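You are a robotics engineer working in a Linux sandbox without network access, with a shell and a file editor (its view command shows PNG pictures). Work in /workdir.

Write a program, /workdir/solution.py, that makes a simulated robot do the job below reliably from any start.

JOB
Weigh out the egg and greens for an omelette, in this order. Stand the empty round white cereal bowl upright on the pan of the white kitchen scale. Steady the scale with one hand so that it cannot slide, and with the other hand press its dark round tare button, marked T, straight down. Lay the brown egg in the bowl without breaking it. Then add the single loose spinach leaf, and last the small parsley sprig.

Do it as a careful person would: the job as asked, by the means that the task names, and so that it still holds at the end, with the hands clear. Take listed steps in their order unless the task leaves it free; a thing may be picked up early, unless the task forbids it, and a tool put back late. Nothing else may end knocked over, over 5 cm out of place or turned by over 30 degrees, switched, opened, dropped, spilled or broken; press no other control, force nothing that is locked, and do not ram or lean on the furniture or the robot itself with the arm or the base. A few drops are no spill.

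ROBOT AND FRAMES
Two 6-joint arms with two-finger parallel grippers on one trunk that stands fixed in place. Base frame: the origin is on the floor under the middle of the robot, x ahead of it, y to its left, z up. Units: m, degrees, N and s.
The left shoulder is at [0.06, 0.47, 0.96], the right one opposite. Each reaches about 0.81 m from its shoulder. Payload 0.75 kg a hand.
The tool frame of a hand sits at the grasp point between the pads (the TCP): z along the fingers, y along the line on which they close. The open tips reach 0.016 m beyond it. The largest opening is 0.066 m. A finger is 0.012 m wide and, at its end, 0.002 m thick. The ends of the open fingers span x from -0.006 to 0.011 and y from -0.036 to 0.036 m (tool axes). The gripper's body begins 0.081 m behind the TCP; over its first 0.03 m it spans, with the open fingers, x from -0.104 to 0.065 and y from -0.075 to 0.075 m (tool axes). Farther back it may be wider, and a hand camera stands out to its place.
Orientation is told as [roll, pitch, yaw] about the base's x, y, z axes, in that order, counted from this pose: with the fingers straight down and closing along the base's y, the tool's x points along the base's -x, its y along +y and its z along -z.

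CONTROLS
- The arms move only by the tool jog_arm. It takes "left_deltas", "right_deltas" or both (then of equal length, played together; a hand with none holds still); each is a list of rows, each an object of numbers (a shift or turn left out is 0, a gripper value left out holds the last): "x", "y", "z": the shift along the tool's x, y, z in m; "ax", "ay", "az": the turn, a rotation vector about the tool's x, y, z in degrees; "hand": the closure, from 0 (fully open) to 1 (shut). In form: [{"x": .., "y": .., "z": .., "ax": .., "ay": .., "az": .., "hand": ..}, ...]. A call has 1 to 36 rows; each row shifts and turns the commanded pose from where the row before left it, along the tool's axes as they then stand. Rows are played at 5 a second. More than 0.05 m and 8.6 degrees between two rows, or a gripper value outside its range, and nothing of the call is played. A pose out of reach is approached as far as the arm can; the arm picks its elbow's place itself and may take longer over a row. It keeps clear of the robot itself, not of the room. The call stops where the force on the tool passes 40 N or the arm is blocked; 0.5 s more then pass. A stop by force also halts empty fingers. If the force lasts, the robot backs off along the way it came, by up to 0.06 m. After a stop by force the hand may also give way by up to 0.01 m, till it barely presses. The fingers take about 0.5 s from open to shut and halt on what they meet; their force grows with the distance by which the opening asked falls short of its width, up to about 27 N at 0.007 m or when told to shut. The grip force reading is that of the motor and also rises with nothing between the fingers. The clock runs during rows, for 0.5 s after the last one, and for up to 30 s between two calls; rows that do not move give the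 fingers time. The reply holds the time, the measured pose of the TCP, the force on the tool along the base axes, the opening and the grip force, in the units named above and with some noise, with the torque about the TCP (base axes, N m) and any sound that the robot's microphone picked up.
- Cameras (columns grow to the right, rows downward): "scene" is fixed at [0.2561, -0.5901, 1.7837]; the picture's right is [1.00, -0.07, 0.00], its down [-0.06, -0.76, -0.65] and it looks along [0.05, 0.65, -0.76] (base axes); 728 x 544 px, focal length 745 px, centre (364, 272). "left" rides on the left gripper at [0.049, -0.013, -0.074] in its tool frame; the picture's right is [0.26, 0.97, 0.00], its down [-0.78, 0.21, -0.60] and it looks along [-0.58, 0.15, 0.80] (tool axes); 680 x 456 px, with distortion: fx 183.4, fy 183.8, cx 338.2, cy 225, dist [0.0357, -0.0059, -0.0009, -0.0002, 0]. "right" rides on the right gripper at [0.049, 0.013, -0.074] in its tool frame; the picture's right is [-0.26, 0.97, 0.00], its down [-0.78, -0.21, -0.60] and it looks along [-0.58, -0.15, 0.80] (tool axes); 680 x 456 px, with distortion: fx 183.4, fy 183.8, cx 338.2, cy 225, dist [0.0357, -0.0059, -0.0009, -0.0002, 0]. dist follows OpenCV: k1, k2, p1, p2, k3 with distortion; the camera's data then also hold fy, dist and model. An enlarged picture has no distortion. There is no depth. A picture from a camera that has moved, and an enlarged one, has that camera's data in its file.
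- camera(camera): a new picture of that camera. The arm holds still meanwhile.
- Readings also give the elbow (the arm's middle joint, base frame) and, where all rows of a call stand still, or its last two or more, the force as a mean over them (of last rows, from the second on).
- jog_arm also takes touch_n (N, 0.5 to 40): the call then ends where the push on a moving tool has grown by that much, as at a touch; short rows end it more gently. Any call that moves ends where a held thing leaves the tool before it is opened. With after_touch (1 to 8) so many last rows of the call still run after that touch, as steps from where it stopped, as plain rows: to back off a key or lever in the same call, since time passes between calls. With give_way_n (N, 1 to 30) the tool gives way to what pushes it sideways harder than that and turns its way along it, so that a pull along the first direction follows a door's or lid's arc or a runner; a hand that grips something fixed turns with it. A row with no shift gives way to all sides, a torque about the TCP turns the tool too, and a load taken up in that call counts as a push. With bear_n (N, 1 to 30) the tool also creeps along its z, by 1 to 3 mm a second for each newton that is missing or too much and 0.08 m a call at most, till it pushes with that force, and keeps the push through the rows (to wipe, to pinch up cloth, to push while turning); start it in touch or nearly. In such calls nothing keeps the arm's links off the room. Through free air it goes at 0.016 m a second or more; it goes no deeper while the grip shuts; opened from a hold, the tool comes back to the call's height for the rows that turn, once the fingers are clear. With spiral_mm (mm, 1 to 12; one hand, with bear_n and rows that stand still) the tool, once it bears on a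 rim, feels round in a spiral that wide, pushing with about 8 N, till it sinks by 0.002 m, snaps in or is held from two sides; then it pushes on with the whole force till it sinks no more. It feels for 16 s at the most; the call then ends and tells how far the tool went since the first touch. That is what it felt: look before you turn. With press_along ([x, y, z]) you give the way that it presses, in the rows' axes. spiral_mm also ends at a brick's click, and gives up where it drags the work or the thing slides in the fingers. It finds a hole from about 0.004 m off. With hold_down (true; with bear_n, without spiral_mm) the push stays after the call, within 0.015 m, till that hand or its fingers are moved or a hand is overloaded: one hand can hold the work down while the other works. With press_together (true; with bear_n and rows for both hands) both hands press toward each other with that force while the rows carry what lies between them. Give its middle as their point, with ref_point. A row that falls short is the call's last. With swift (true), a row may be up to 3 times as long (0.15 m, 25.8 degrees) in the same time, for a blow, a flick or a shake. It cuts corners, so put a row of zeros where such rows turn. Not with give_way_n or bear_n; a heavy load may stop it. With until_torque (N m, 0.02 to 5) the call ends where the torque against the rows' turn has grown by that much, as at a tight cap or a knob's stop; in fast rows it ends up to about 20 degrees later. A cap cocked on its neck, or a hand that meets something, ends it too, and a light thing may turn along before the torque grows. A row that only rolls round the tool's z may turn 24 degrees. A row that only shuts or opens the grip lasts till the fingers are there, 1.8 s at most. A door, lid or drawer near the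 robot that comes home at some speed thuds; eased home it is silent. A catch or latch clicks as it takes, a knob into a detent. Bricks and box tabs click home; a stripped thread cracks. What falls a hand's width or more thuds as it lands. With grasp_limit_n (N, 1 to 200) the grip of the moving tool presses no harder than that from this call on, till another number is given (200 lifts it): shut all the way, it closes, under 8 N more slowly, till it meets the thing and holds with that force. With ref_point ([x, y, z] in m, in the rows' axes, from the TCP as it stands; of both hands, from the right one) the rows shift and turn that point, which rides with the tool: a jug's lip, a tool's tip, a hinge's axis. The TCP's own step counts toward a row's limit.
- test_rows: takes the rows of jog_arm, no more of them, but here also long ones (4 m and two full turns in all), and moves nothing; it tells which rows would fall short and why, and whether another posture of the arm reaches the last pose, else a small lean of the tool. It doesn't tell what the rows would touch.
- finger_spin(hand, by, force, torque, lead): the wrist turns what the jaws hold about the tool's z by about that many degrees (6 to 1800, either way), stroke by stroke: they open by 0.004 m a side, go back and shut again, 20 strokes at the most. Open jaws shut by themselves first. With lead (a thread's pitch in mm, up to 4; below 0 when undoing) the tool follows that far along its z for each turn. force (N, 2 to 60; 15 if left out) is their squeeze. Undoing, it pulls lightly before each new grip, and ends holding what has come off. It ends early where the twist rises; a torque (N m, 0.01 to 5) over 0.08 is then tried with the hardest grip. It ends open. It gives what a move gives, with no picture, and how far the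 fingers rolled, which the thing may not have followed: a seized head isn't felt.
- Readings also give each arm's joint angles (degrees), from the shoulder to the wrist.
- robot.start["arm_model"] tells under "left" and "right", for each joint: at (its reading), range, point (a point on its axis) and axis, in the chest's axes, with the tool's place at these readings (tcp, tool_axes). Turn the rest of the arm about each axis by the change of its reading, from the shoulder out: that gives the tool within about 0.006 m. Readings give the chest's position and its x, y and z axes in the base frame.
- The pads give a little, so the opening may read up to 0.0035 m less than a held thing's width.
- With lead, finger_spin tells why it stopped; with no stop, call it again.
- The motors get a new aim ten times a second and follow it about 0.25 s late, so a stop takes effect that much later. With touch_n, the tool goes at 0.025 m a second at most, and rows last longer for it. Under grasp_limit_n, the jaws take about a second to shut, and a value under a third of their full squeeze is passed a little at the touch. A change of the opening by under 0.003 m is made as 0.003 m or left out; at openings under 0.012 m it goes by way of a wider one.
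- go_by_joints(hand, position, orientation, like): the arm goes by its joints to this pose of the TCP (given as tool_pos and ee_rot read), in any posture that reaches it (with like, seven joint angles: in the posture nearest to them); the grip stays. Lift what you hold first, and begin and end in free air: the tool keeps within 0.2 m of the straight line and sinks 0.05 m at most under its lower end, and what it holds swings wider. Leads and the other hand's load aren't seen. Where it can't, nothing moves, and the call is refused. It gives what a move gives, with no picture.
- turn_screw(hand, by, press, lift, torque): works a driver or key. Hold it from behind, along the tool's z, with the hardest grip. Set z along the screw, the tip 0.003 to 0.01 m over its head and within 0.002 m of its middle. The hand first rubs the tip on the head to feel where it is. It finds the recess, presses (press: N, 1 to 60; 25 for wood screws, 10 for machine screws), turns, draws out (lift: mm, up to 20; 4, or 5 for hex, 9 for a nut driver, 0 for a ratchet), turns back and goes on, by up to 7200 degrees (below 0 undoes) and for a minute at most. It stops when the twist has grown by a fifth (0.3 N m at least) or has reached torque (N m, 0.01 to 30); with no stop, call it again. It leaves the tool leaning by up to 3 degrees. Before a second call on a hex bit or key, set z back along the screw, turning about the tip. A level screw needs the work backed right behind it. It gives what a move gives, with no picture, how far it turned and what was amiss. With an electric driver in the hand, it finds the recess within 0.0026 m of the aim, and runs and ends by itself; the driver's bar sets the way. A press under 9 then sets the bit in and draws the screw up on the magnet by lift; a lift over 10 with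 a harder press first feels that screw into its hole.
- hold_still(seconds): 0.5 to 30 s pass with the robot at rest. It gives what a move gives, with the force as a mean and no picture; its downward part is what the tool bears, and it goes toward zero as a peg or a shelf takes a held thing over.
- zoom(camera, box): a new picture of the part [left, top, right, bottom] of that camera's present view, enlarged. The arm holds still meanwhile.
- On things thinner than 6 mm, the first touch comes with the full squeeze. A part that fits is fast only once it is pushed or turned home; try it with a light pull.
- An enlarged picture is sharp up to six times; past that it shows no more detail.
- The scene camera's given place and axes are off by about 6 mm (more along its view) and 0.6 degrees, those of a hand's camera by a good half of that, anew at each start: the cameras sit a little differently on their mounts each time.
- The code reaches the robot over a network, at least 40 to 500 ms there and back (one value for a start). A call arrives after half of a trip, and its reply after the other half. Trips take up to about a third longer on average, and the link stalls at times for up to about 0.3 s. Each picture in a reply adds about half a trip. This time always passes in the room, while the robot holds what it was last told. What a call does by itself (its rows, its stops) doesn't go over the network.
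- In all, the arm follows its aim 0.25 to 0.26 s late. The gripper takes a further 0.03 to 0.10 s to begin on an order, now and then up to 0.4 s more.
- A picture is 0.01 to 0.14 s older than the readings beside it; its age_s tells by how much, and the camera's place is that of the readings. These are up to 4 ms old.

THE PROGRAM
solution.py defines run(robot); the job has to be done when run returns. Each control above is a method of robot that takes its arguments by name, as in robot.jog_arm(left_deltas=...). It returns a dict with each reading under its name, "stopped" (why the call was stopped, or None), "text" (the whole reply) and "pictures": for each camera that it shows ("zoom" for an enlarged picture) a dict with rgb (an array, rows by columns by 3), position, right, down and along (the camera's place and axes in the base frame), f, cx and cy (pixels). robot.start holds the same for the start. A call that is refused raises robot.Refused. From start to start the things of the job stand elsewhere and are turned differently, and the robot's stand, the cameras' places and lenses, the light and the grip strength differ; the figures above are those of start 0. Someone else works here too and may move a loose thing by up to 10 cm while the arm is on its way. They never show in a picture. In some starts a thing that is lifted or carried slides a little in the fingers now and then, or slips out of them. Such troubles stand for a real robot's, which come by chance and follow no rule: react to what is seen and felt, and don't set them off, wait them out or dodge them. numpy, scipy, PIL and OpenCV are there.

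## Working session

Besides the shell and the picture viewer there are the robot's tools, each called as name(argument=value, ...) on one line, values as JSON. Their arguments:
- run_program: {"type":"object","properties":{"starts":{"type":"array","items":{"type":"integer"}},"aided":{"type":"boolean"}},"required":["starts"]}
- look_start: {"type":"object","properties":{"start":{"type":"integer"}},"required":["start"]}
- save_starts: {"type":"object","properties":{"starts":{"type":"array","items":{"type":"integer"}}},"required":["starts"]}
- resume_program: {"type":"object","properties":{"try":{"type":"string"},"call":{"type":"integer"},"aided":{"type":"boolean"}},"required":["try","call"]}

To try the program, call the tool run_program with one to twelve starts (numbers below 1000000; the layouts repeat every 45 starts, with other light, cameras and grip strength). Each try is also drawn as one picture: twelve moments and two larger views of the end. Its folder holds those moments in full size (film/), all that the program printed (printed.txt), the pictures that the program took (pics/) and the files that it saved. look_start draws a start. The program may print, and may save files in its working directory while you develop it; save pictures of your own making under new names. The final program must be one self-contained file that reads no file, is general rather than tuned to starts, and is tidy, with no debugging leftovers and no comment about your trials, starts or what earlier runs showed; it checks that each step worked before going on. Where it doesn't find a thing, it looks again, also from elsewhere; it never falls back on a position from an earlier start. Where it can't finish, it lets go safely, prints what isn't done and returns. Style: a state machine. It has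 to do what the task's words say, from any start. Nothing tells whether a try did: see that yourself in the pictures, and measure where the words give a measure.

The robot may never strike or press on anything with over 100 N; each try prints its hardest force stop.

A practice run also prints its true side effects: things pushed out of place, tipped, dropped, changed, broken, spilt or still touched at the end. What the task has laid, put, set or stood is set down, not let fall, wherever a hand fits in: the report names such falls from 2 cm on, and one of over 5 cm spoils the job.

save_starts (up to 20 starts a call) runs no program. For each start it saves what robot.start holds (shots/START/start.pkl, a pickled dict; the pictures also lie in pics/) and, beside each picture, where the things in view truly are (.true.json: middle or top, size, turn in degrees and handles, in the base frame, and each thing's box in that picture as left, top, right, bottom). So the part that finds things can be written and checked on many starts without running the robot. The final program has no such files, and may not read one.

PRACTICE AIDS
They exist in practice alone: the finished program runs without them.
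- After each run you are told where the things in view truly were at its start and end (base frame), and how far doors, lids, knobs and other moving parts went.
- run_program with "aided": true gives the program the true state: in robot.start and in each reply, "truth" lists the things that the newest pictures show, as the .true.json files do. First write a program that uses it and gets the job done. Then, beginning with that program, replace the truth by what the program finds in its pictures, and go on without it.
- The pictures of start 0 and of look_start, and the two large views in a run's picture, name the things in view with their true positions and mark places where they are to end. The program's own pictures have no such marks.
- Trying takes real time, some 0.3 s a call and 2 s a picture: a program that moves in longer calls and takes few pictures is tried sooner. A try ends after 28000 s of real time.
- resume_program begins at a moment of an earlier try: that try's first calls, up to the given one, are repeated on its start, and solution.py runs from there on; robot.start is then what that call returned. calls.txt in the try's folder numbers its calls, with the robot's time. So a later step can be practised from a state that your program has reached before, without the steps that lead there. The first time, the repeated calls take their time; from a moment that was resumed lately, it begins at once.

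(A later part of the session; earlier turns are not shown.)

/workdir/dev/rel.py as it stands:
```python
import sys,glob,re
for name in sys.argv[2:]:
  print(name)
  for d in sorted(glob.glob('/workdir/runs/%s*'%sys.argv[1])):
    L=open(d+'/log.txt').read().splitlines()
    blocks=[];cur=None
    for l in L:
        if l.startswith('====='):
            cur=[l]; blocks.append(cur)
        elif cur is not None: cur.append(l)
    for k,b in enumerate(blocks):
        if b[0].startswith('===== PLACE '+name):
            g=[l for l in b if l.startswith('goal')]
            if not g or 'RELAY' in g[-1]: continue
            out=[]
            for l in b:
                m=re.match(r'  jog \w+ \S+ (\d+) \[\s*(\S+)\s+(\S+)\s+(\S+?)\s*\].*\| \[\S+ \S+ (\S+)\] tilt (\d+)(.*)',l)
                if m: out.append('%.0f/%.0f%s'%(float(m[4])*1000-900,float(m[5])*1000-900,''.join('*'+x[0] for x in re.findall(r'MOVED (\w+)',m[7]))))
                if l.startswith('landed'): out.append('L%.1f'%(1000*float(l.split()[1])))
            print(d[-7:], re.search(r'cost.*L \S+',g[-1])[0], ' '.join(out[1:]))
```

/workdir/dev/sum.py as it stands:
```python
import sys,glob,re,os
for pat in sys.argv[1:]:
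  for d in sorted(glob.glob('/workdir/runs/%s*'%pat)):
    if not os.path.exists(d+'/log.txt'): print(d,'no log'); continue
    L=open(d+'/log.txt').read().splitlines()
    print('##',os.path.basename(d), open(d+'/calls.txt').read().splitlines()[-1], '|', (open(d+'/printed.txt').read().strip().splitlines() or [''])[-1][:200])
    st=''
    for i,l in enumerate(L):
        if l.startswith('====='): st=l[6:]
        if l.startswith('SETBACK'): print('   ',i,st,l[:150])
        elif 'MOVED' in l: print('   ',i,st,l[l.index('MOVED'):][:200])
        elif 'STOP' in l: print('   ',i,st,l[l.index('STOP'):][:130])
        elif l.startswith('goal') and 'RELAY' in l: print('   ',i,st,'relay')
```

run_program(starts=[12,15,23,24,25,26,27,28,29,30,32,33], aided=true)

```text
start 12: the program ran to its end; ended at 486 s after 302 calls; force stops 0; side effects: none; picture: runs/022_start12/film.png
truly, at the start (base frame, m): cereal bowl middle [0.426, 0.329, 0.934], turned 23.0 degrees; kitchen scale pan top [0.564, 0.067, 0.918], turned -91.0 degrees; kitchen scale middle [0.546, 0.067, 0.909], turned -91.0 degrees; kitchen scale tare button middle [0.459, 0.013, 0.919], slid to -0.0 (shut 0.0, open 0.002); egg middle [0.504, -0.144, 0.919], turned -146.0 degrees; spinach leaf middle [0.361, -0.159, 0.904], turned 55.0 degrees; parsley sprig middle [0.37, 0.102, 0.921], turned -112.0 degrees
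truly, at the end (base frame, m): cereal bowl middle [0.562, 0.081, 0.952], turned 9.0 degrees; kitchen scale pan top [0.564, 0.067, 0.918], turned -91.0 degrees; kitchen scale middle [0.546, 0.067, 0.909], turned -91.0 degrees; kitchen scale tare button middle [0.459, 0.013, 0.919], slid to -0.0 (shut 0.0, open 0.002); egg middle [0.56, 0.081, 0.945], turned -145.0 degrees; spinach leaf middle [0.536, 0.06, 0.941], turned 104.0 degrees; parsley sprig middle [0.532, 0.07, 0.975], turned -117.0 degrees
truly, parts that move: kitchen scale tare button slides from 0 (shut) to 2 (open) mm: -0 at the start, -0 to 2 on the way, -0 at the end; top right island drawer slides from 0 (shut) to 475 (open) mm: 0 at the start, 0 to 0 on the way, 0 at the end; dial turns from 0 (shut) to 355 (open) degrees: 0 at the start, 0 to 0 on the way, 0 at the end; second right island drawer slides from 0 (shut) to 475 (open) mm: 0 at the start, 0 to 0 on the way, 0 at the end
While adding the spinach leaf: the left arm was stopped in row 5 (left hand): the held thing left the tool.
While adding the spinach leaf: the left arm was stopped in row 1 (left hand): the held thing left the tool.
While adding the spinach leaf: the left arm was stopped in row 3 (left hand): the held thing left the tool.
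All done.

start 15: the program ran to its end; ended at 306 s after 195 calls; force stops 0; side effects: none; picture: runs/022_start15/film.png
truly, at the start (base frame, m): cereal bowl middle [0.481, 0.144, 0.934], turned -73.0 degrees; kitchen scale pan top [0.535, -0.078, 0.918], turned -103.0 degrees; kitchen scale middle [0.517, -0.074, 0.909], turned -103.0 degrees; kitchen scale tare button middle [0.421, -0.108, 0.919], slid to -0.0 (shut 0.0, open 0.002); egg middle [0.511, -0.246, 0.919], turned 112.0 degrees; spinach leaf middle [0.313, -0.157, 0.904], turned 14.0 degrees; parsley sprig middle [0.327, 0.107, 0.921], turned -117.0 degrees
truly, at the end (base frame, m): cereal bowl middle [0.54, -0.086, 0.952], turned -90.0 degrees; kitchen scale pan top [0.535, -0.078, 0.918], turned -103.0 degrees; kitchen scale middle [0.517, -0.074, 0.909], turned -103.0 degrees; kitchen scale tare button middle [0.421, -0.108, 0.919], slid to -0.0 (shut 0.0, open 0.002); egg middle [0.55, -0.083, 0.945], turned 124.0 degrees; spinach leaf middle [0.533, -0.11, 0.946], turned -22.0 degrees; parsley sprig middle [0.498, -0.056, 0.973], turned 151.0 degrees; china garlic spoon middle [0.635, 0.645, 0.916], turned -59.0 degrees
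truly, parts that move: kitchen scale tare button slides from 0 (shut) to 2 (open) mm: -0 at the start, -0 to 2 on the way, -0 at the end; top right island drawer slides from 0 (shut) to 475 (open) mm: 0 at the start, 0 to 0 on the way, 0 at the end; second right island drawer slides from 0 (shut) to 475 (open) mm: 0 at the start, 0 to 0 on the way, 0 at the end; dial turns from 0 (shut) to 355 (open) degrees: 0 at the start, 0 to 0 on the way, 0 at the end; third right island drawer slides from 0 (shut) to 475 (open) mm: 0 at the start, 0 to 0 on the way, 0 at the end
All done.

start 23: the program ran to its end; ended at 283 s after 152 calls; force stops 0; side effects: none; picture: runs/022_start23/film.png
truly, at the start (base frame, m): cereal bowl middle [0.42, 0.209, 0.934], turned 3.0 degrees; kitchen scale pan top [0.434, -0.089, 0.918], turned 75.0 degrees; kitchen scale middle [0.451, -0.094, 0.909], turned 75.0 degrees; kitchen scale tare button middle [0.548, -0.063, 0.919], slid to -0.0 (shut 0.0, open 0.002); egg middle [0.414, -0.285, 0.919], turned 113.0 degrees; spinach leaf middle [0.259, -0.18, 0.904], turned -2.0 degrees; parsley sprig middle [0.278, 0.183, 0.921], turned 84.0 degrees; top right island drawer middle [0.477, 0.02, 0.779], slid to 0.0 (shut 0.0, open 0.475)
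truly, at the end (base frame, m): cereal bowl middle [0.422, -0.089, 0.952], turned -18.0 degrees; kitchen scale pan top [0.434, -0.089, 0.918], turned 75.0 degrees; kitchen scale middle [0.451, -0.094, 0.909], turned 75.0 degrees; kitchen scale tare button middle [0.548, -0.063, 0.919], slid to -0.0 (shut 0.0, open 0.002); egg middle [0.422, -0.092, 0.945], turned 133.0 degrees; spinach leaf middle [0.399, -0.107, 0.961], turned 51.0 degrees; parsley sprig middle [0.437, -0.072, 0.962], turned 109.0 degrees; square dinner plate middle [0.659, 0.452, 0.914], turned -83.0 degrees; china salt spoon middle [0.636, 0.669, 0.916], turned -57.0 degrees
truly, parts that move: kitchen scale tare button slides from 0 (shut) to 2 (open) mm: -0 at the start, -0 to 2 on the way, -0 at the end; top right island drawer slides from 0 (shut) to 475 (open) mm: 0 at the start, 0 to 0 on the way, 0 at the end; dial turns from 0 (shut) to 355 (open) degrees: 0 at the start, 0 to 0 on the way, 0 at the end; second right island drawer slides from 0 (shut) to 475 (open) mm: 0 at the start, 0 to 0 on the way, 0 at the end
All done.

start 24: the program ran to its end; ended at 272 s after 162 calls; force stops 0; side effects: none; picture: runs/022_start24/film.png
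truly, at the start (base frame, m): cereal bowl middle [0.424, 0.237, 0.934], turned 2.0 degrees; kitchen scale pan top [0.468, 0.04, 0.918], turned -90.0 degrees; kitchen scale middle [0.45, 0.04, 0.909], turned -90.0 degrees; kitchen scale tare button middle [0.364, -0.015, 0.919], slid to -0.0 (shut 0.0, open 0.002); egg middle [0.406, -0.132, 0.919], turned -60.0 degrees; spinach leaf middle [0.289, -0.186, 0.904], turned 17.0 degrees; parsley sprig middle [0.268, 0.238, 0.921], turned -10.0 degrees; top right island drawer middle [0.477, 0.07, 0.779], slid to 0.0 (shut 0.0, open 0.475)
truly, at the end (base frame, m): cereal bowl middle [0.468, 0.026, 0.952], turned -17.0 degrees; kitchen scale pan top [0.468, 0.04, 0.918], turned -90.0 degrees; kitchen scale middle [0.45, 0.04, 0.909], turned -90.0 degrees; kitchen scale tare button middle [0.364, -0.015, 0.919], slid to -0.0 (shut 0.0, open 0.002); egg middle [0.473, 0.03, 0.945], turned -49.0 degrees; spinach leaf middle [0.479, 0.005, 0.946], turned 35.0 degrees; parsley sprig middle [0.5, 0.016, 0.984], turned 74.0 degrees; square dinner plate middle [0.659, 0.503, 0.914], turned -83.0 degrees
truly, parts that move: kitchen scale tare button slides from 0 (shut) to 2 (open) mm: -0 at the start, -0 to 2 on the way, -0 at the end; top right island drawer slides from 0 (shut) to 475 (open) mm: 0 at the start, 0 to 0 on the way, 0 at the end; dial turns from 0 (shut) to 355 (open) degrees: 0 at the start, 0 to 0 on the way, 0 at the end; second right island drawer slides from 0 (shut) to 475 (open) mm: 0 at the start, 0 to 0 on the way, 0 at the end
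All done.

start 25: the program ran to its end; ended at 92 s after 54 calls; force stops 9, the hardest at 40 N; side effects: cereal bowl is still touched; cereal bowl does not stay where it was left; picture: runs/022_start25/film.png
truly, at the start (base frame, m): cereal bowl middle [0.469, 0.254, 0.934], turned 89.0 degrees; kitchen scale pan top [0.523, -0.072, 0.918], turned -176.0 degrees; kitchen scale middle [0.522, -0.054, 0.909], turned -176.0 degrees; kitchen scale tare button middle [0.461, 0.028, 0.919], slid to -0.0 (shut 0.0, open 0.002); egg middle [0.482, -0.309, 0.919], turned 10.0 degrees; spinach leaf middle [0.333, -0.195, 0.904], turned 130.0 degrees; parsley sprig middle [0.323, 0.177, 0.921], turned 172.0 degrees
truly, at the end (base frame, m): cereal bowl middle [0.496, -0.067, 1.016], turned 63.0 degrees; kitchen scale pan top [0.523, -0.072, 0.918], turned -176.0 degrees; kitchen scale middle [0.522, -0.054, 0.909], turned -176.0 degrees; kitchen scale tare button middle [0.461, 0.028, 0.919], slid to -0.0 (shut 0.0, open 0.002); egg middle [0.482, -0.309, 0.919], turned 10.0 degrees; spinach leaf middle [0.333, -0.195, 0.904], turned 130.0 degrees; parsley sprig middle [0.323, 0.177, 0.921], turned 172.0 degrees; top right island drawer middle [0.527, -0.03, 0.779], slid to 0.0 (shut 0.0, open 0.475); second right island drawer middle [0.527, -0.03, 0.635], slid to 0.0 (shut 0.0, open 0.475); dial middle [0.87, -0.03, 0.948], turned to 0.0 degrees (shut 0.0, open 355.0); kitchen timer middle [0.87, -0.03, 0.917], turned -75.0 degrees
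truly, parts that move: kitchen scale tare button slides from 0 (shut) to 2 (open) mm: -0 at the start, -0 to -0 on the way, -0 at the end; top right island drawer slides from 0 (shut) to 475 (open) mm: 0 at the start, 0 to 0 on the way, 0 at the end; dial turns from 0 (shut) to 355 (open) degrees: 0 at the start, 0 to 0 on the way, 0 at the end; second right island drawer slides from 0 (shut) to 475 (open) mm: 0 at the start, 0 to 0 on the way, 0 at the end
While standing the bowl on the scale: the left arm was stopped in row 1 (left hand): the force on the tool passed its limit at 40 N (the readings are from after the stop).
While standing the bowl on the scale: the left arm was stopped in row 3 (left hand): the force on the tool passed its limit at 40 N (the readings are from after the stop).
While standing the bowl on the scale: the left arm was stopped in row 3 (left hand): the force on the tool passed its limit at 40 N (the readings are from after the stop).
While standing the bowl on the scale: the left arm was stopped in row 3 (left hand): the force on the tool passed its limit at 40 N (the readings are from after the stop).
While standing the bowl on the scale: the left arm was stopped in row 2 (left hand): the force on the tool passed its limit at 40 N (the readings are from after the stop).
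While standing the bowl on the scale: the left arm was stopped in row 3 (left hand): the force on the tool passed its limit at 40 N (the readings are from after the stop).
While standing the bowl on the scale: the left arm was stopped in row 4 (left hand): the force on the tool passed its limit at 40 N (the readings are from after the stop).
While standing the bowl on the scale: the left arm was stopped in row 3 (left hand): the force on the tool passed its limit at 40 N (the readings are from after the stop).
While taking the hands away: the left arm was stopped in row 3 (left hand): the force on the tool passed its limit at 40 N (the readings are from after the stop).
Not done: standing the bowl on the scale; taring the scale; laying the egg in the bowl; adding the spinach leaf; adding the parsley sprig.

start 26: the program ran to its end; ended at 235 s after 152 calls; force stops 0; side effects: none; picture: runs/022_start26/film.png
truly, at the start (base frame, m): cereal bowl middle [0.404, 0.268, 0.934], turned -68.0 degrees; kitchen scale pan top [0.542, -0.05, 0.918], turned 4.0 degrees; kitchen scale middle [0.543, -0.068, 0.909], turned 4.0 degrees; kitchen scale tare button middle [0.604, -0.15, 0.919], slid to -0.0 (shut 0.0, open 0.002); egg middle [0.501, -0.327, 0.919], turned 54.0 degrees; spinach leaf middle [0.316, -0.216, 0.904], turned 76.0 degrees; parsley sprig middle [0.336, 0.059, 0.921], turned 124.0 degrees
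truly, at the end (base frame, m): cereal bowl middle [0.528, -0.057, 0.952], turned -83.0 degrees; kitchen scale pan top [0.542, -0.05, 0.918], turned 4.0 degrees; kitchen scale middle [0.543, -0.068, 0.909], turned 4.0 degrees; kitchen scale tare button middle [0.604, -0.15, 0.919], slid to -0.0 (shut 0.0, open 0.002); egg middle [0.541, -0.049, 0.945], turned 130.0 degrees; spinach leaf middle [0.514, -0.07, 0.956], turned 42.0 degrees; parsley sprig middle [0.554, -0.083, 0.973], turned -8.0 degrees; china garlic spoon middle [0.635, 0.595, 0.916], turned -59.0 degrees
truly, parts that move: kitchen scale tare button slides from 0 (shut) to 2 (open) mm: -0 at the start, -0 to 2 on the way, -0 at the end; top right island drawer slides from 0 (shut) to 475 (open) mm: 0 at the start, 0 to 0 on the way, 0 at the end; dial turns from 0 (shut) to 355 (open) degrees: 0 at the start, 0 to 0 on the way, 0 at the end; second right island drawer slides from 0 (shut) to 475 (open) mm: 0 at the start, 0 to 0 on the way, 0 at the end; third right island drawer slides from 0 (shut) to 475 (open) mm: 0 at the start, 0 to 0 on the way, 0 at the end
All done.

start 27: the program ran to its end; ended at 304 s after 168 calls; force stops 0; side effects: none; picture: runs/022_start27/film.png
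truly, at the start (base frame, m): cereal bowl middle [0.48, 0.25, 0.934], turned -90.0 degrees; kitchen scale pan top [0.518, 0.04, 0.918], turned -90.0 degrees; kitchen scale middle [0.5, 0.04, 0.909], turned -90.0 degrees; kitchen scale tare button middle [0.414, -0.015, 0.919], slid to -0.0 (shut 0.0, open 0.002); egg middle [0.404, -0.185, 0.919], turned -12.0 degrees; spinach leaf middle [0.342, -0.109, 0.904], turned 123.0 degrees; parsley sprig middle [0.311, 0.238, 0.921], turned 73.0 degrees; top right island drawer middle [0.527, 0.07, 0.779], slid to 0.0 (shut 0.0, open 0.475)
truly, at the end (base frame, m): cereal bowl middle [0.522, 0.04, 0.952], turned -107.0 degrees; kitchen scale middle [0.5, 0.04, 0.909], turned -90.0 degrees; kitchen scale tare button middle [0.414, -0.015, 0.919], slid to -0.0 (shut 0.0, open 0.002); egg middle [0.536, 0.036, 0.945], turned 29.0 degrees; spinach leaf middle [0.503, 0.036, 0.945], turned 127.0 degrees; parsley sprig middle [0.518, 0.024, 0.964], turned 106.0 degrees
truly, parts that move: kitchen scale tare button slides from 0 (shut) to 2 (open) mm: -0 at the start, -0 to 2 on the way, -0 at the end; top right island drawer slides from 0 (shut) to 475 (open) mm: 0 at the start, 0 to 0 on the way, 0 at the end; second right island drawer slides from 0 (shut) to 475 (open) mm: 0 at the start, 0 to 0 on the way, 0 at the end; dial turns from 0 (shut) to 355 (open) degrees: 0 at the start, 0 to 0 on the way, 0 at the end
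All done.

start 28: the program ran to its end; ended at 265 s after 160 calls; force stops 0; side effects: none; picture: runs/022_start28/film.png
truly, at the start (base frame, m): cereal bowl middle [0.43, 0.15, 0.934], turned -90.0 degrees; kitchen scale pan top [0.468, -0.06, 0.918], turned -90.0 degrees; kitchen scale middle [0.45, -0.06, 0.909], turned -90.0 degrees; kitchen scale tare button middle [0.364, -0.115, 0.919], slid to -0.0 (shut 0.0, open 0.002); egg middle [0.492, -0.292, 0.919], turned 148.0 degrees; spinach leaf middle [0.37, -0.213, 0.904], turned -67.0 degrees; parsley sprig middle [0.283, 0.113, 0.921], turned 1.0 degrees
truly, at the end (base frame, m): cereal bowl middle [0.471, -0.061, 0.952], turned -102.0 degrees; kitchen scale pan top [0.468, -0.06, 0.918], turned -90.0 degrees; kitchen scale middle [0.45, -0.06, 0.909], turned -90.0 degrees; kitchen scale tare button middle [0.364, -0.115, 0.919], slid to -0.0 (shut 0.0, open 0.002); egg middle [0.483, -0.048, 0.945], turned 128.0 degrees; spinach leaf middle [0.478, -0.082, 0.945], turned -171.0 degrees; parsley sprig middle [0.463, -0.048, 0.97], turned -28.0 degrees; china garlic spoon middle [0.585, 0.595, 0.916], turned -59.0 degrees; square dinner plate middle [0.659, 0.402, 0.914], turned -83.0 degrees; china salt spoon middle [0.636, 0.619, 0.916], turned -57.0 degrees
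truly, parts that move: kitchen scale tare button slides from 0 (shut) to 2 (open) mm: -0 at the start, -0 to 2 on the way, -0 at the end; top right island drawer slides from 0 (shut) to 475 (open) mm: 0 at the start, 0 to 0 on the way, 0 at the end; second right island drawer slides from 0 (shut) to 475 (open) mm: 0 at the start, 0 to 0 on the way, 0 at the end; dial turns from 0 (shut) to 355 (open) degrees: 0 at the start, 0 to 0 on the way, 0 at the end
All done.

start 29: the program ran to its end; ended at 276 s after 170 calls; force stops 0; side effects: none; picture: runs/022_start29/film.png
truly, at the start (base frame, m): cereal bowl middle [0.43, 0.15, 0.934], turned -90.0 degrees; kitchen scale pan top [0.478, -0.044, 0.918], turned -9.0 degrees; kitchen scale middle [0.475, -0.062, 0.909], turned -9.0 degrees; kitchen scale tare button middle [0.516, -0.156, 0.919], slid to -0.0 (shut 0.0, open 0.002); egg middle [0.454, -0.282, 0.919], turned -5.0 degrees; spinach leaf middle [0.287, -0.11, 0.904], turned 67.0 degrees; parsley sprig middle [0.281, 0.205, 0.921], turned -111.0 degrees; top right island drawer middle [0.477, -0.03, 0.779], slid to 0.0 (shut 0.0, open 0.475)
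truly, at the end (base frame, m): cereal bowl middle [0.472, -0.053, 0.952], turned -102.0 degrees; kitchen scale pan top [0.478, -0.044, 0.918], turned -9.0 degrees; kitchen scale middle [0.475, -0.062, 0.909], turned -9.0 degrees; kitchen scale tare button middle [0.516, -0.156, 0.919], slid to -0.0 (shut 0.0, open 0.002); egg middle [0.479, -0.049, 0.945], turned -46.0 degrees; spinach leaf middle [0.451, -0.047, 0.945], turned 83.0 degrees; parsley sprig middle [0.464, -0.036, 0.979], turned -64.0 degrees; china garlic spoon middle [0.585, 0.595, 0.916], turned -59.0 degrees; square dinner plate middle [0.659, 0.402, 0.914], turned -83.0 degrees; china salt spoon middle [0.636, 0.619, 0.916], turned -57.0 degrees; mushroom slice middle [0.659, 0.686, 0.955], turned -180.0 degrees
truly, parts that move: kitchen scale tare button slides from 0 (shut) to 2 (open) mm: -0 at the start, -0 to 2 on the way, -0 at the end; top right island drawer slides from 0 (shut) to 475 (open) mm: 0 at the start, 0 to 0 on the way, 0 at the end; dial turns from 0 (shut) to 355 (open) degrees: 0 at the start, 0 to 0 on the way, 0 at the end; second right island drawer slides from 0 (shut) to 475 (open) mm: 0 at the start, 0 to 0 on the way, 0 at the end
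All done.

start 30: the program ran to its end; ended at 289 s after 144 calls; force stops 0; side effects: none; picture: runs/022_start30/film.png
truly, at the start (base frame, m): cereal bowl middle [0.419, 0.146, 0.934], turned -167.0 degrees; kitchen scale pan top [0.478, -0.074, 0.918], turned 103.0 degrees; kitchen scale middle [0.496, -0.07, 0.909], turned 103.0 degrees; kitchen scale tare button middle [0.568, 0.002, 0.919], slid to -0.0 (shut 0.0, open 0.002); egg middle [0.358, -0.305, 0.919], turned -107.0 degrees; spinach leaf middle [0.271, -0.278, 0.904], turned 126.0 degrees; parsley sprig middle [0.252, 0.07, 0.92], turned 91.0 degrees; top right island drawer middle [0.477, -0.08, 0.779], slid to 0.0 (shut 0.0, open 0.475)
truly, at the end (base frame, m): cereal bowl middle [0.477, -0.076, 0.952], turned 178.0 degrees; kitchen scale pan top [0.478, -0.074, 0.918], turned 103.0 degrees; kitchen scale middle [0.496, -0.07, 0.909], turned 103.0 degrees; kitchen scale tare button middle [0.568, 0.002, 0.919], slid to -0.0 (shut 0.0, open 0.002); egg middle [0.479, -0.072, 0.945], turned -54.0 degrees; spinach leaf middle [0.482, -0.099, 0.945], turned 4.0 degrees; parsley sprig middle [0.456, -0.077, 0.979], turned -4.0 degrees; china garlic spoon middle [0.585, 0.545, 0.916], turned -59.0 degrees; china salt spoon middle [0.636, 0.569, 0.916], turned -57.0 degrees; mushroom slice middle [0.659, 0.636, 0.955], turned -180.0 degrees; mushroom slice middle [0.667, 0.634, 0.962], turned -27.0 degrees; square dinner plate middle [0.659, 0.352, 0.914], turned -83.0 degrees; mushroom slice middle [0.658, 0.669, 0.953], turned -144.0 degrees
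truly, parts that move: kitchen scale tare button slides from 0 (shut) to 2 (open) mm: -0 at the start, -0 to 2 on the way, -0 at the end; top right island drawer slides from 0 (shut) to 475 (open) mm: 0 at the start, 0 to 0 on the way, 0 at the end; dial turns from 0 (shut) to 355 (open) degrees: 0 at the start, 0 to 0 on the way, 0 at the end; second right island drawer slides from 0 (shut) to 475 (open) mm: 0 at the start, 0 to 0 on the way, 0 at the end
All done.

start 32: the program ran to its end; ended at 222 s after 61 calls; force stops 0; side effects: none; picture: runs/022_start32/film.png
truly, at the start (base frame, m): cereal bowl middle [0.337, 0.166, 0.934], turned 162.0 degrees; kitchen scale pan top [0.48, -0.134, 0.918], turned -175.0 degrees; kitchen scale middle [0.478, -0.116, 0.909], turned -175.0 degrees; kitchen scale tare button middle [0.416, -0.035, 0.919], slid to -0.0 (shut 0.0, open 0.002); egg middle [0.391, -0.247, 0.919], turned -79.0 degrees; spinach leaf middle [0.286, -0.285, 0.904], turned 107.0 degrees; parsley sprig middle [0.266, -0.048, 0.921], turned 105.0 degrees; china garlic spoon middle [0.585, 0.545, 0.916], turned -59.0 degrees; china salt spoon middle [0.636, 0.569, 0.916], turned -57.0 degrees; mushroom slice middle [0.659, 0.636, 0.955], turned -180.0 degrees; mushroom slice middle [0.667, 0.634, 0.962], turned -27.0 degrees; mushroom slice middle [0.654, 0.648, 0.948], turned 162.0 degrees; square dinner plate middle [0.659, 0.352, 0.914], turned -83.0 degrees
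truly, at the end (base frame, m): cereal bowl middle [0.337, 0.166, 0.934], turned 162.0 degrees; kitchen scale pan top [0.48, -0.134, 0.918], turned -175.0 degrees; kitchen scale middle [0.478, -0.116, 0.909], turned -175.0 degrees; kitchen scale tare button middle [0.416, -0.035, 0.919], slid to -0.0 (shut 0.0, open 0.002); egg middle [0.391, -0.247, 0.919], turned -79.0 degrees; spinach leaf middle [0.286, -0.285, 0.904], turned 107.0 degrees; parsley sprig middle [0.266, -0.048, 0.921], turned 105.0 degrees; china garlic spoon middle [0.585, 0.545, 0.916], turned -59.0 degrees; china salt spoon middle [0.636, 0.569, 0.916], turned -57.0 degrees; mushroom slice middle [0.659, 0.636, 0.955], turned -180.0 degrees; mushroom slice middle [0.667, 0.634, 0.962], turned -27.0 degrees; square dinner plate middle [0.659, 0.352, 0.914], turned -83.0 degrees; mushroom slice middle [0.654, 0.648, 0.948], turned 162.0 degrees; mushroom slice middle [0.658, 0.669, 0.953], turned -144.0 degrees; mushroom slice middle [0.684, 0.629, 0.952], turned -15.0 degrees; mushroom slice middle [0.666, 0.674, 0.959], turned 174.0 degrees
truly, parts that move: kitchen scale tare button slides from 0 (shut) to 2 (open) mm: -0 at the start, -0 to -0 on the way, -0 at the end; dial turns from 0 (shut) to 355 (open) degrees: 0 at the start, 0 to 0 on the way, 0 at the end
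While standing the bowl on the scale: there is no room for the hand.
While standing the bowl on the scale: there is no room for the hand.
While standing the bowl on the scale: there is no room for the hand.
While standing the bowl on the scale: there is no room for the hand.
While standing the bowl on the scale: there is no room for the hand.
While standing the bowl on the scale: there is no room for the hand.
While standing the bowl on the scale: there is no room for the hand.
While standing the bowl on the scale: there is no room for the hand.
Not done: standing the bowl on the scale; taring the scale; laying the egg in the bowl; adding the spinach leaf; adding the parsley sprig.

start 33: the program ran to its end; ended at 337 s after 178 calls; force stops 0; side effects: none; picture: runs/022_start33/film.png
truly, at the start (base frame, m): cereal bowl middle [0.439, 0.377, 0.934], turned 23.0 degrees; kitchen scale pan top [0.511, 0.037, 0.918], turned 95.0 degrees; kitchen scale middle [0.529, 0.039, 0.909], turned 95.0 degrees; kitchen scale tare button middle [0.61, 0.101, 0.919], slid to -0.0 (shut 0.0, open 0.002); egg middle [0.466, -0.187, 0.919], turned -53.0 degrees; spinach leaf middle [0.334, -0.215, 0.904], turned -112.0 degrees; parsley sprig middle [0.311, 0.182, 0.921], turned 108.0 degrees
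truly, at the end (base frame, m): cereal bowl middle [0.503, 0.038, 0.952], turned -14.0 degrees; kitchen scale pan top [0.511, 0.037, 0.918], turned 95.0 degrees; kitchen scale middle [0.529, 0.039, 0.909], turned 95.0 degrees; kitchen scale tare button middle [0.61, 0.101, 0.919], slid to -0.0 (shut 0.0, open 0.002); egg middle [0.501, 0.038, 0.946], turned 53.0 degrees; spinach leaf middle [0.509, 0.011, 0.938], turned 180.0 degrees; parsley sprig middle [0.527, 0.034, 0.972], turned 50.0 degrees
truly, parts that move: kitchen scale tare button slides from 0 (shut) to 2 (open) mm: -0 at the start, -0 to 2 on the way, -0 at the end; top right island drawer slides from 0 (shut) to 475 (open) mm: 0 at the start, 0 to 0 on the way, 0 at the end; dial turns from 0 (shut) to 355 (open) degrees: 0 at the start, 0 to 0 on the way, 0 at the end; second right island drawer slides from 0 (shut) to 475 (open) mm: 0 at the start, 0 to 0 on the way, 0 at the end
All done.
```

```bash
cd /workdir && python3 dev/sum.py 022 | grep -v "STOP.*held thing" | cut -c1-170; python3 dev/rel.py 022 parsley; grep -h "^pressed\|^text" runs/022*/log.txt | tr '\n' ';' | cut -c1-1500
```

```text
## 022_start12 302 486.3 s jog_arm | All done.
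    185 PLACE egg relay
    309 PLACE spinach leaf relay
    364 PICK spinach leaf SETBACK the left arm was stopped in row 5 (left hand): the held thing left the tool
    408 PICK spinach leaf SETBACK the left arm was stopped in row 1 (left hand): the held thing left the tool
    454 PICK spinach leaf SETBACK the left arm was stopped in row 3 (left hand): the held thing left the tool
    571 PLACE parsley sprig MOVED spinach leaf [0.538, 0.068, 0.947]->[0.54, 0.064, 0.947]
    573 PLACE parsley sprig MOVED spinach leaf [0.54, 0.064, 0.947]->[0.536, 0.06, 0.941]
## 022_start15 195 305.9 s jog_arm | All done.
    394 PLACE parsley sprig MOVED spinach leaf [0.523, -0.103, 0.958]->[0.518, -0.105, 0.961]
    397 PLACE parsley sprig MOVED spinach leaf [0.518, -0.105, 0.961]->[0.514, -0.103, 0.963]
    400 PLACE parsley sprig MOVED spinach leaf [0.514, -0.103, 0.963]->[0.533, -0.11, 0.946] MOVED parsley sprig [0.504, -0.08, 0.998]->[0.498, -0.056, 0.973]
## 022_start23 152 283.4 s jog_arm | All done.
    316 PLACE parsley sprig MOVED spinach leaf [0.405, -0.111, 0.962]->[0.399, -0.107, 0.961]
## 022_start24 162 271.3 s zoom | All done.
## 022_start25 54 92.0 s jog_arm | Not done: standing the bowl on the scale; taring the scale; laying the egg in the bowl; adding the spinach leaf; adding the parsley spr
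    84 PLACE cereal bowl STOP stopped in row 1 (left hand): the force on the tool passed its limit at 40 N (the readings are from after the stop); the comm
    85 PLACE cereal bowl SETBACK the left arm was stopped in row 1 (left hand): the force on the tool passed its limit at 40 N (the readings are from after the stop)
    88 RECOVER cereal bowl STOP stopped in row 3 (left hand): the force on the tool passed its limit at 40 N (the readings are from after the stop); the comm
    89 RECOVER cereal bowl SETBACK the left arm was stopped in row 3 (left hand): the force on the tool passed its limit at 40 N (the readings are from after the stop)
    92 RECOVER cereal bowl STOP stopped in row 3 (left hand): the force on the tool passed its limit at 40 N (the readings are from after the stop); the comm
    93 RECOVER cereal bowl SETBACK the left arm was stopped in row 3 (left hand): the force on the tool passed its limit at 40 N (the readings are from after the stop)
    96 RECOVER cereal bowl STOP stopped in row 3 (left hand): the force on the tool passed its limit at 40 N (the readings are from after the stop); the comm
    97 RECOVER cereal bowl SETBACK the left arm was stopped in row 3 (left hand): the force on the tool passed its limit at 40 N (the readings are from after the stop)
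    102 RECOVER cereal bowl STOP stopped in row 2 (left hand): the force on the tool passed its limit at 40 N (the readings are from after the stop); the comm
    103 RECOVER cereal bowl SETBACK the left arm was stopped in row 2 (left hand): the force on the tool passed its limit at 40 N (the readings are from after the stop)
    106 RECOVER cereal bowl STOP stopped in row 3 (left hand): the force on the tool passed its limit at 40 N (the readings are from after the stop); the comm
    107 RECOVER cereal bowl SETBACK the left arm was stopped in row 3 (left hand): the force on the tool passed its limit at 40 N (the readings are from after the stop)
    118 PLACE cereal bowl STOP stopped in row 4 (left hand): the force on the tool passed its limit at 40 N (the readings are from after the stop); the comm
    119 PLACE cereal bowl SETBACK the left arm was stopped in row 4 (left hand): the force on the tool passed its limit at 40 N (the readings are from after the stop)
    124 RECOVER cereal bowl STOP stopped in row 3 (left hand): the force on the tool passed its limit at 40 N (the readings are from after the stop); the comm
    125 RECOVER cereal bowl SETBACK the left arm was stopped in row 3 (left hand): the force on the tool passed its limit at 40 N (the readings are from after the stop)
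    127 LEAVE cereal bowl STOP stopped in row 3 (left hand): the force on the tool passed its limit at 40 N (the readings are from after the stop); the comm
## 022_start26 152 235.1 s zoom | All done.
    309 PLACE parsley sprig MOVED spinach leaf [0.518, -0.068, 0.954]->[0.514, -0.07, 0.956]
## 022_start27 168 304.2 s zoom | All done.
    322 PLACE parsley sprig MOVED spinach leaf [0.505, 0.038, 0.947]->[0.502, 0.035, 0.945]
    330 PLACE parsley sprig MOVED parsley sprig [0.528, 0.021, 0.976]->[0.518, 0.024, 0.964]
## 022_start28 160 265.0 s jog_arm | All done.
    323 PLACE parsley sprig MOVED spinach leaf [0.46, -0.074, 0.953]->[0.459, -0.08, 0.956]
    329 PLACE parsley sprig MOVED spinach leaf [0.459, -0.08, 0.956]->[0.478, -0.082, 0.945]
## 022_start29 170 275.8 s zoom | All done.
    287 PLACE parsley sprig relay
## 022_start30 144 289.1 s jog_arm | All done.
    302 PLACE parsley sprig MOVED spinach leaf [0.477, -0.1, 0.947]->[0.481, -0.099, 0.945]
## 022_start32 61 222.1 s jog_arm | Not done: standing the bowl on the scale; taring the scale; laying the egg in the bowl; adding the spinach leaf; adding the parsley sp
    55 PICK cereal bowl SETBACK there is no room for the hand
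    74 PICK cereal bowl SETBACK there is no room for the hand
    93 PICK cereal bowl SETBACK there is no room for the hand
    112 PICK cereal bowl SETBACK there is no room for the hand
    131 PICK cereal bowl SETBACK there is no room for the hand
    150 PICK cereal bowl SETBACK there is no room for the hand
    169 PICK cereal bowl SETBACK there is no room for the hand
    188 PICK cereal bowl SETBACK there is no room for the hand
## 022_start33 178 336.7 s jog_arm | All done.
    172 PLACE egg relay
    358 PLACE parsley sprig MOVED spinach leaf [0.495, 0.018, 0.959]->[0.51, 0.007, 0.94]
    360 PLACE parsley sprig MOVED egg [0.502, 0.034, 0.948]->[0.501, 0.038, 0.946]
    365 PLACE parsley sprig MOVED spinach leaf [0.51, 0.007, 0.94]->[0.509, 0.011, 0.938]
parsley
start12 cost 8.3 lean 24 L 0.569 108/106 94/92 92/89*s 88/85 86/83*s 86/83 86/83 L3.0 86/75 167/75
start15 cost 7.4 lean 18 L 0.573 114/119 102/106 97/101*s 96/100 96/99 94/97*s L4.9 85/98 186/73*s*p
start23 cost 6.2 lean 6 L 0.571 108/94 99/87 98/86 92/81 92/81 L1.4 91/62*s 183/62
start24 cost 9.6 lean 30 L 0.570 118/109 102/93 99/90 96/88 L3.7 94/85 175/84
start26 cost 8.4 lean 24 L 0.561 106/113 94/100 90/96 89/95 88/93 L1.2 87/73*s 180/73
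start27 cost 8.7 lean 36 L 0.568 112/100 102/91*s 99/89 96/86 95/86 95/85 L4.7 92/76 175/64*p
start28 cost 4.3 lean 12 L 0.566 105/101 92/88*s 86/85 85/83 82/81 L2.3 80/70*s 167/70
start29 cost 5.9 lean 18 L 0.565 108/101 92/85 87/80 86/79 85/78 L3.3 83/79 176/79
start30 cost 8.0 lean 6 L 0.559 98/101 87/89 85/88 81/84 L2.6 80/81*s 170/79
start33 cost 5.7 lean 30 L 0.558 108/102 97/93*s 90/89*e 89/88 86/86 L0.7 83/72 166/72*s
pressed True 0.0100 [ 3.4169  0.6268 -1.8243];text 0.7234 None;text 0.9944 0.0290;pressed True 0.0105 [ 2.5247  2.2108 -2.592 ];text 0.5639 None;text 0.9873 0.0290;pressed True 0.0101 [-0.4807  0.0361 -1.0884];text 0.9983 0.0295;pressed True 0.0106 [-0.7113  1.1452  0.096 ];text 0.9573 0.0285;pressed True 0.0094 [ 1.9094  0.5062 -2.326 ];text 0.9684 0.0290;pressed True 0.0122 [ 0.7866  1.1401 -1.2832];text 0.9273 0.0285;pressed True 0.0108 [ 2.795   0.6906 -2.5857];text 0.9656 0.0290;pressed True 0.0121 [ 1.4492 -1.2396 -2.0508];text 0.9686 0.0290;pressed True 0.0094 [ 0.6218 -1.3674 -3.3559];text 0.9392 0.0280;pressed True 0.0122 [ 0.6207  0.3384 -1.57  ];text 0.9708 0.0290;
```

```bash
cd /workdir && ls && wc -l src/*.py && cat src/00_head.py src/05_dev.py
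```

```text
build.py
dev
log.txt
pics
runs
shots
solution.py
src
start0
  149 src/00_head.py
   46 src/05_dev.py
  480 src/10_vision.py
  321 src/20_arm.py
  372 src/30_plan.py
  510 src/40_job.py
 1878 total
"""Weigh out an egg, a spinach leaf and a parsley sprig in a tared bowl.

The scene camera finds the things. Each arm is calibrated against the scale with its own camera,
which then guides every grasp. A state machine works through the steps and checks each of them.
Lengths are in metres and angles in radians unless a name says otherwise.
"""
from dataclasses import dataclass, replace
from enum import Enum, auto
from functools import lru_cache
from itertools import chain, product

import cv2
import numpy as np
from scipy import ndimage
from scipy.optimize import least_squares
from scipy.spatial import ConvexHull
from scipy.spatial.distance import cdist
from scipy.spatial.transform import Rotation

# ---------------------------------------------------------------- the things

COUNTER = 0.900
WORK_AREA = np.array([[0.17, -0.52], [0.74, 0.56]])

SCALE_TOP = COUNTER + 0.018
SCALE_HALF = np.array([0.110, 0.085])
SCALE_SLAB = 0.0058
# Places on the scale's face: u runs from its middle toward the display, v toward the button's side.
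PAN = np.array([-0.018, 0.0])
PAN_HALF = np.array([0.070, 0.073])
BUTTON = np.array([0.0865, 0.055])
BUTTON_RADIUS = 0.009
BUTTON_TOP = SCALE_TOP + 0.003
DISPLAY = np.array([0.087, 0.0])
DISPLAY_HALF = np.array([0.012, 0.030])

BOWL_HEIGHT = 0.068
RIM_RADIUS = 0.073
FOOT_RADIUS = 0.030
BOWL_FLOOR = 0.008
# The middle of the bowl's wall as radius and height above the foot, from the floor to the rim.
BOWL_WALL = np.array([[0.0, 0.0045], [0.030, 0.0045], [0.039, 0.010], [0.050, 0.019], [0.060, 0.0295],
                      [0.066, 0.040], [0.070, 0.052], [0.073, 0.065]])
WALL_HALF = 0.0035


@dataclass(frozen=True)
class Food:
    name: str
    middle: float        # height of its middle over what it lies on
    half_height: float
    area: float          # as seen from above
    bite: float          # how far the fingertips reach past its middle
    squeeze: float       # N
    turn_cost: float     # of gripping it a radian off square
    tilt_cost: float     # of one fingertip standing a radian higher than the other
    grips: tuple         # where along its longer side it may be taken


EGG = Food("egg", 0.020, 0.021, 0.00178, 0.012, 8.0, 1.6, 12.0, (0.0,))
SPINACH = Food("spinach leaf", 0.005, 0.004, 0.00165, 0.003, 2.5, 12.0, 200.0, (0.0,))
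PARSLEY = Food("parsley sprig", 0.019, 0.015, 0.00190, 0.013, 4.5, 4.0, 15.0,
               (-0.024, -0.016, -0.008, 0.0, 0.008, 0.016, 0.024))
FOODS = (EGG, SPINACH, PARSLEY)

# ---------------------------------------------------------------- the robot

SHOULDERS = {"left": np.array([0.06, 0.47, 0.96]), "right": np.array([0.06, -0.47, 0.96])}
SHOULDER, ELBOW, PITCH = 1, 2, 4
UPPER_ARM = np.array([0.06, 0.0, 0.30])
FOREARM = 0.30
HAND = 0.20
TIP = 0.016
TIP_MIDDLE = 0.0025
TIP_HALF_WIDTH = 0.006
FULL_OPENING = 0.066
FULL_SQUEEZE = 200.0
CAMERA = np.array([0.049, 0.0, -0.074])
FINGERS_DOWN = np.diag([-1.0, 1.0, -1.0])

# ---------------------------------------------------------------- geometry

UP = np.array([0.0, 0.0, 1.0])


def rot_x(angle):
    c, s = np.cos(angle), np.sin(angle)
    return np.array([[1.0, 0.0, 0.0], [0.0, c, -s], [0.0, s, c]])


def rot_y(angle):
    c, s = np.cos(angle), np.sin(angle)
    return np.array([[c, 0.0, s], [0.0, 1.0, 0.0], [-s, 0.0, c]])


def rot_z(angle):
    c, s = np.cos(angle), np.sin(angle)
    return np.array([[c, -s, 0.0], [s, c, 0.0], [0.0, 0.0, 1.0]])


def turn(vector):
    return Rotation.from_rotvec(vector).as_matrix()


def turn_of(matrix):
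    return Rotation.from_matrix(matrix).as_rotvec()


def heading(angle):
    return np.stack([np.cos(angle), np.sin(angle)], -1)


def bearing(vector):
    return np.arctan2(vector[1], vector[0])


def wrap(angle):
    return (angle + np.pi) % (2 * np.pi) - np.pi


def at(xy, z):
    """The point or points xy at height z."""
    xy = np.asarray(xy, float)[..., :2]
    return np.concatenate([xy, np.broadcast_to(z, xy.shape[:-1])[..., None]], -1)


def norm(vector):
    return np.linalg.norm(vector, axis=-1)


def degrees(low, high, step):
    """Angles from low to high degrees, in radians."""
    return np.radians(np.arange(low, high + step / 2, step))


def rings(*radii, count=8):
    """The origin and points on circles about it."""
    spokes = heading(np.arange(count) * 2 * np.pi / count)
    return np.vstack([np.zeros((1, 2))] + [radius * spokes for radius in radii])


def closure(opening):
    return float(np.clip(1 - opening / FULL_OPENING, 0, 1))


class Setback(Exception):
    """A step did not go as planned."""


import pickle as _pickle
np.set_printoptions(suppress=True, linewidth=220, precision=4)
_LOG = []
TRACE_FILE = "log.txt"
def trace(*items):
    def show(v):
        if isinstance(v, (float, np.floating)): return "%.4f" % v
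        return str(v)
    line = " ".join(show(v) for v in items)
    if TRACE_FILE is None: print(line)
    elif TRACE_FILE:
        with open(TRACE_FILE, "a") as f: f.write(line + "\n")


_COUNT = [0]
def dev_keep(view):
    _COUNT[0] += 1
    name = "v%03d" % _COUNT[0]
    if TRACE_FILE:
        cv2.imwrite(name + ".jpg", view.rgb[..., ::-1], [cv2.IMWRITE_JPEG_QUALITY, 95])
        _pickle.dump({k: v for k, v in vars(view).items() if k != "rgb"}, open(name + ".pkl", "wb"))
    return name
_WATCH = [None]
_LAST = {}
def dev_note(arm, reply):
    out = ""
    for t in reply.get("truth", []):
        if t["name"] not in ("cereal bowl", "kitchen scale", "egg", "spinach leaf", "parsley sprig"): continue
        c = np.array(t.get("centre", [0, 0, 0]))
        if t["name"] == _WATCH[0]:
            out = "| %s tilt %s" % (t["centre"], t["tilt"]) + out
        if t["name"] not in _LAST: _LAST[t["name"]] = c
        if norm(c - _LAST[t["name"]]) > 0.004:
            if t["name"] != _WATCH[0] or norm(arm.pose.point - c) > 0.11:
                out += " MOVED %s %s->%s" % (t["name"], _LAST[t["name"]].tolist(), c.tolist())
            _LAST[t["name"]] = c
    other = "left" if arm.side == "right" else "right"
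    if reply[other + "_tool_pos"][2] < 0.96: out += " other z %.4f Fz %.1f" % (reply[other + "_tool_pos"][2], reply[other + "_wrist_force"][2])
    return out
def dev_watch(name):
    _WATCH[0] = name
    return name
def dev_say(c):
    if c.arm is None: return "none %.1f" % c.cost
    z = c.pose.axes[:, 2]; q = np.degrees(c.arm.joints_for(c.pose))
    return "%s cost %.1f lean %.0f L %.3f roll %.0f at %s open %.3f %s" % (c.arm.side, c.cost, np.degrees(np.arccos(min(1, -z[2]))), norm(c.pose.point - HAND * z - c.arm.shoulder), q[5], c.pose.point, c.opening, "RELAY" if isinstance(c.detail, Sighting) else c.detail if not isinstance(c.detail, Choice) else "")
```

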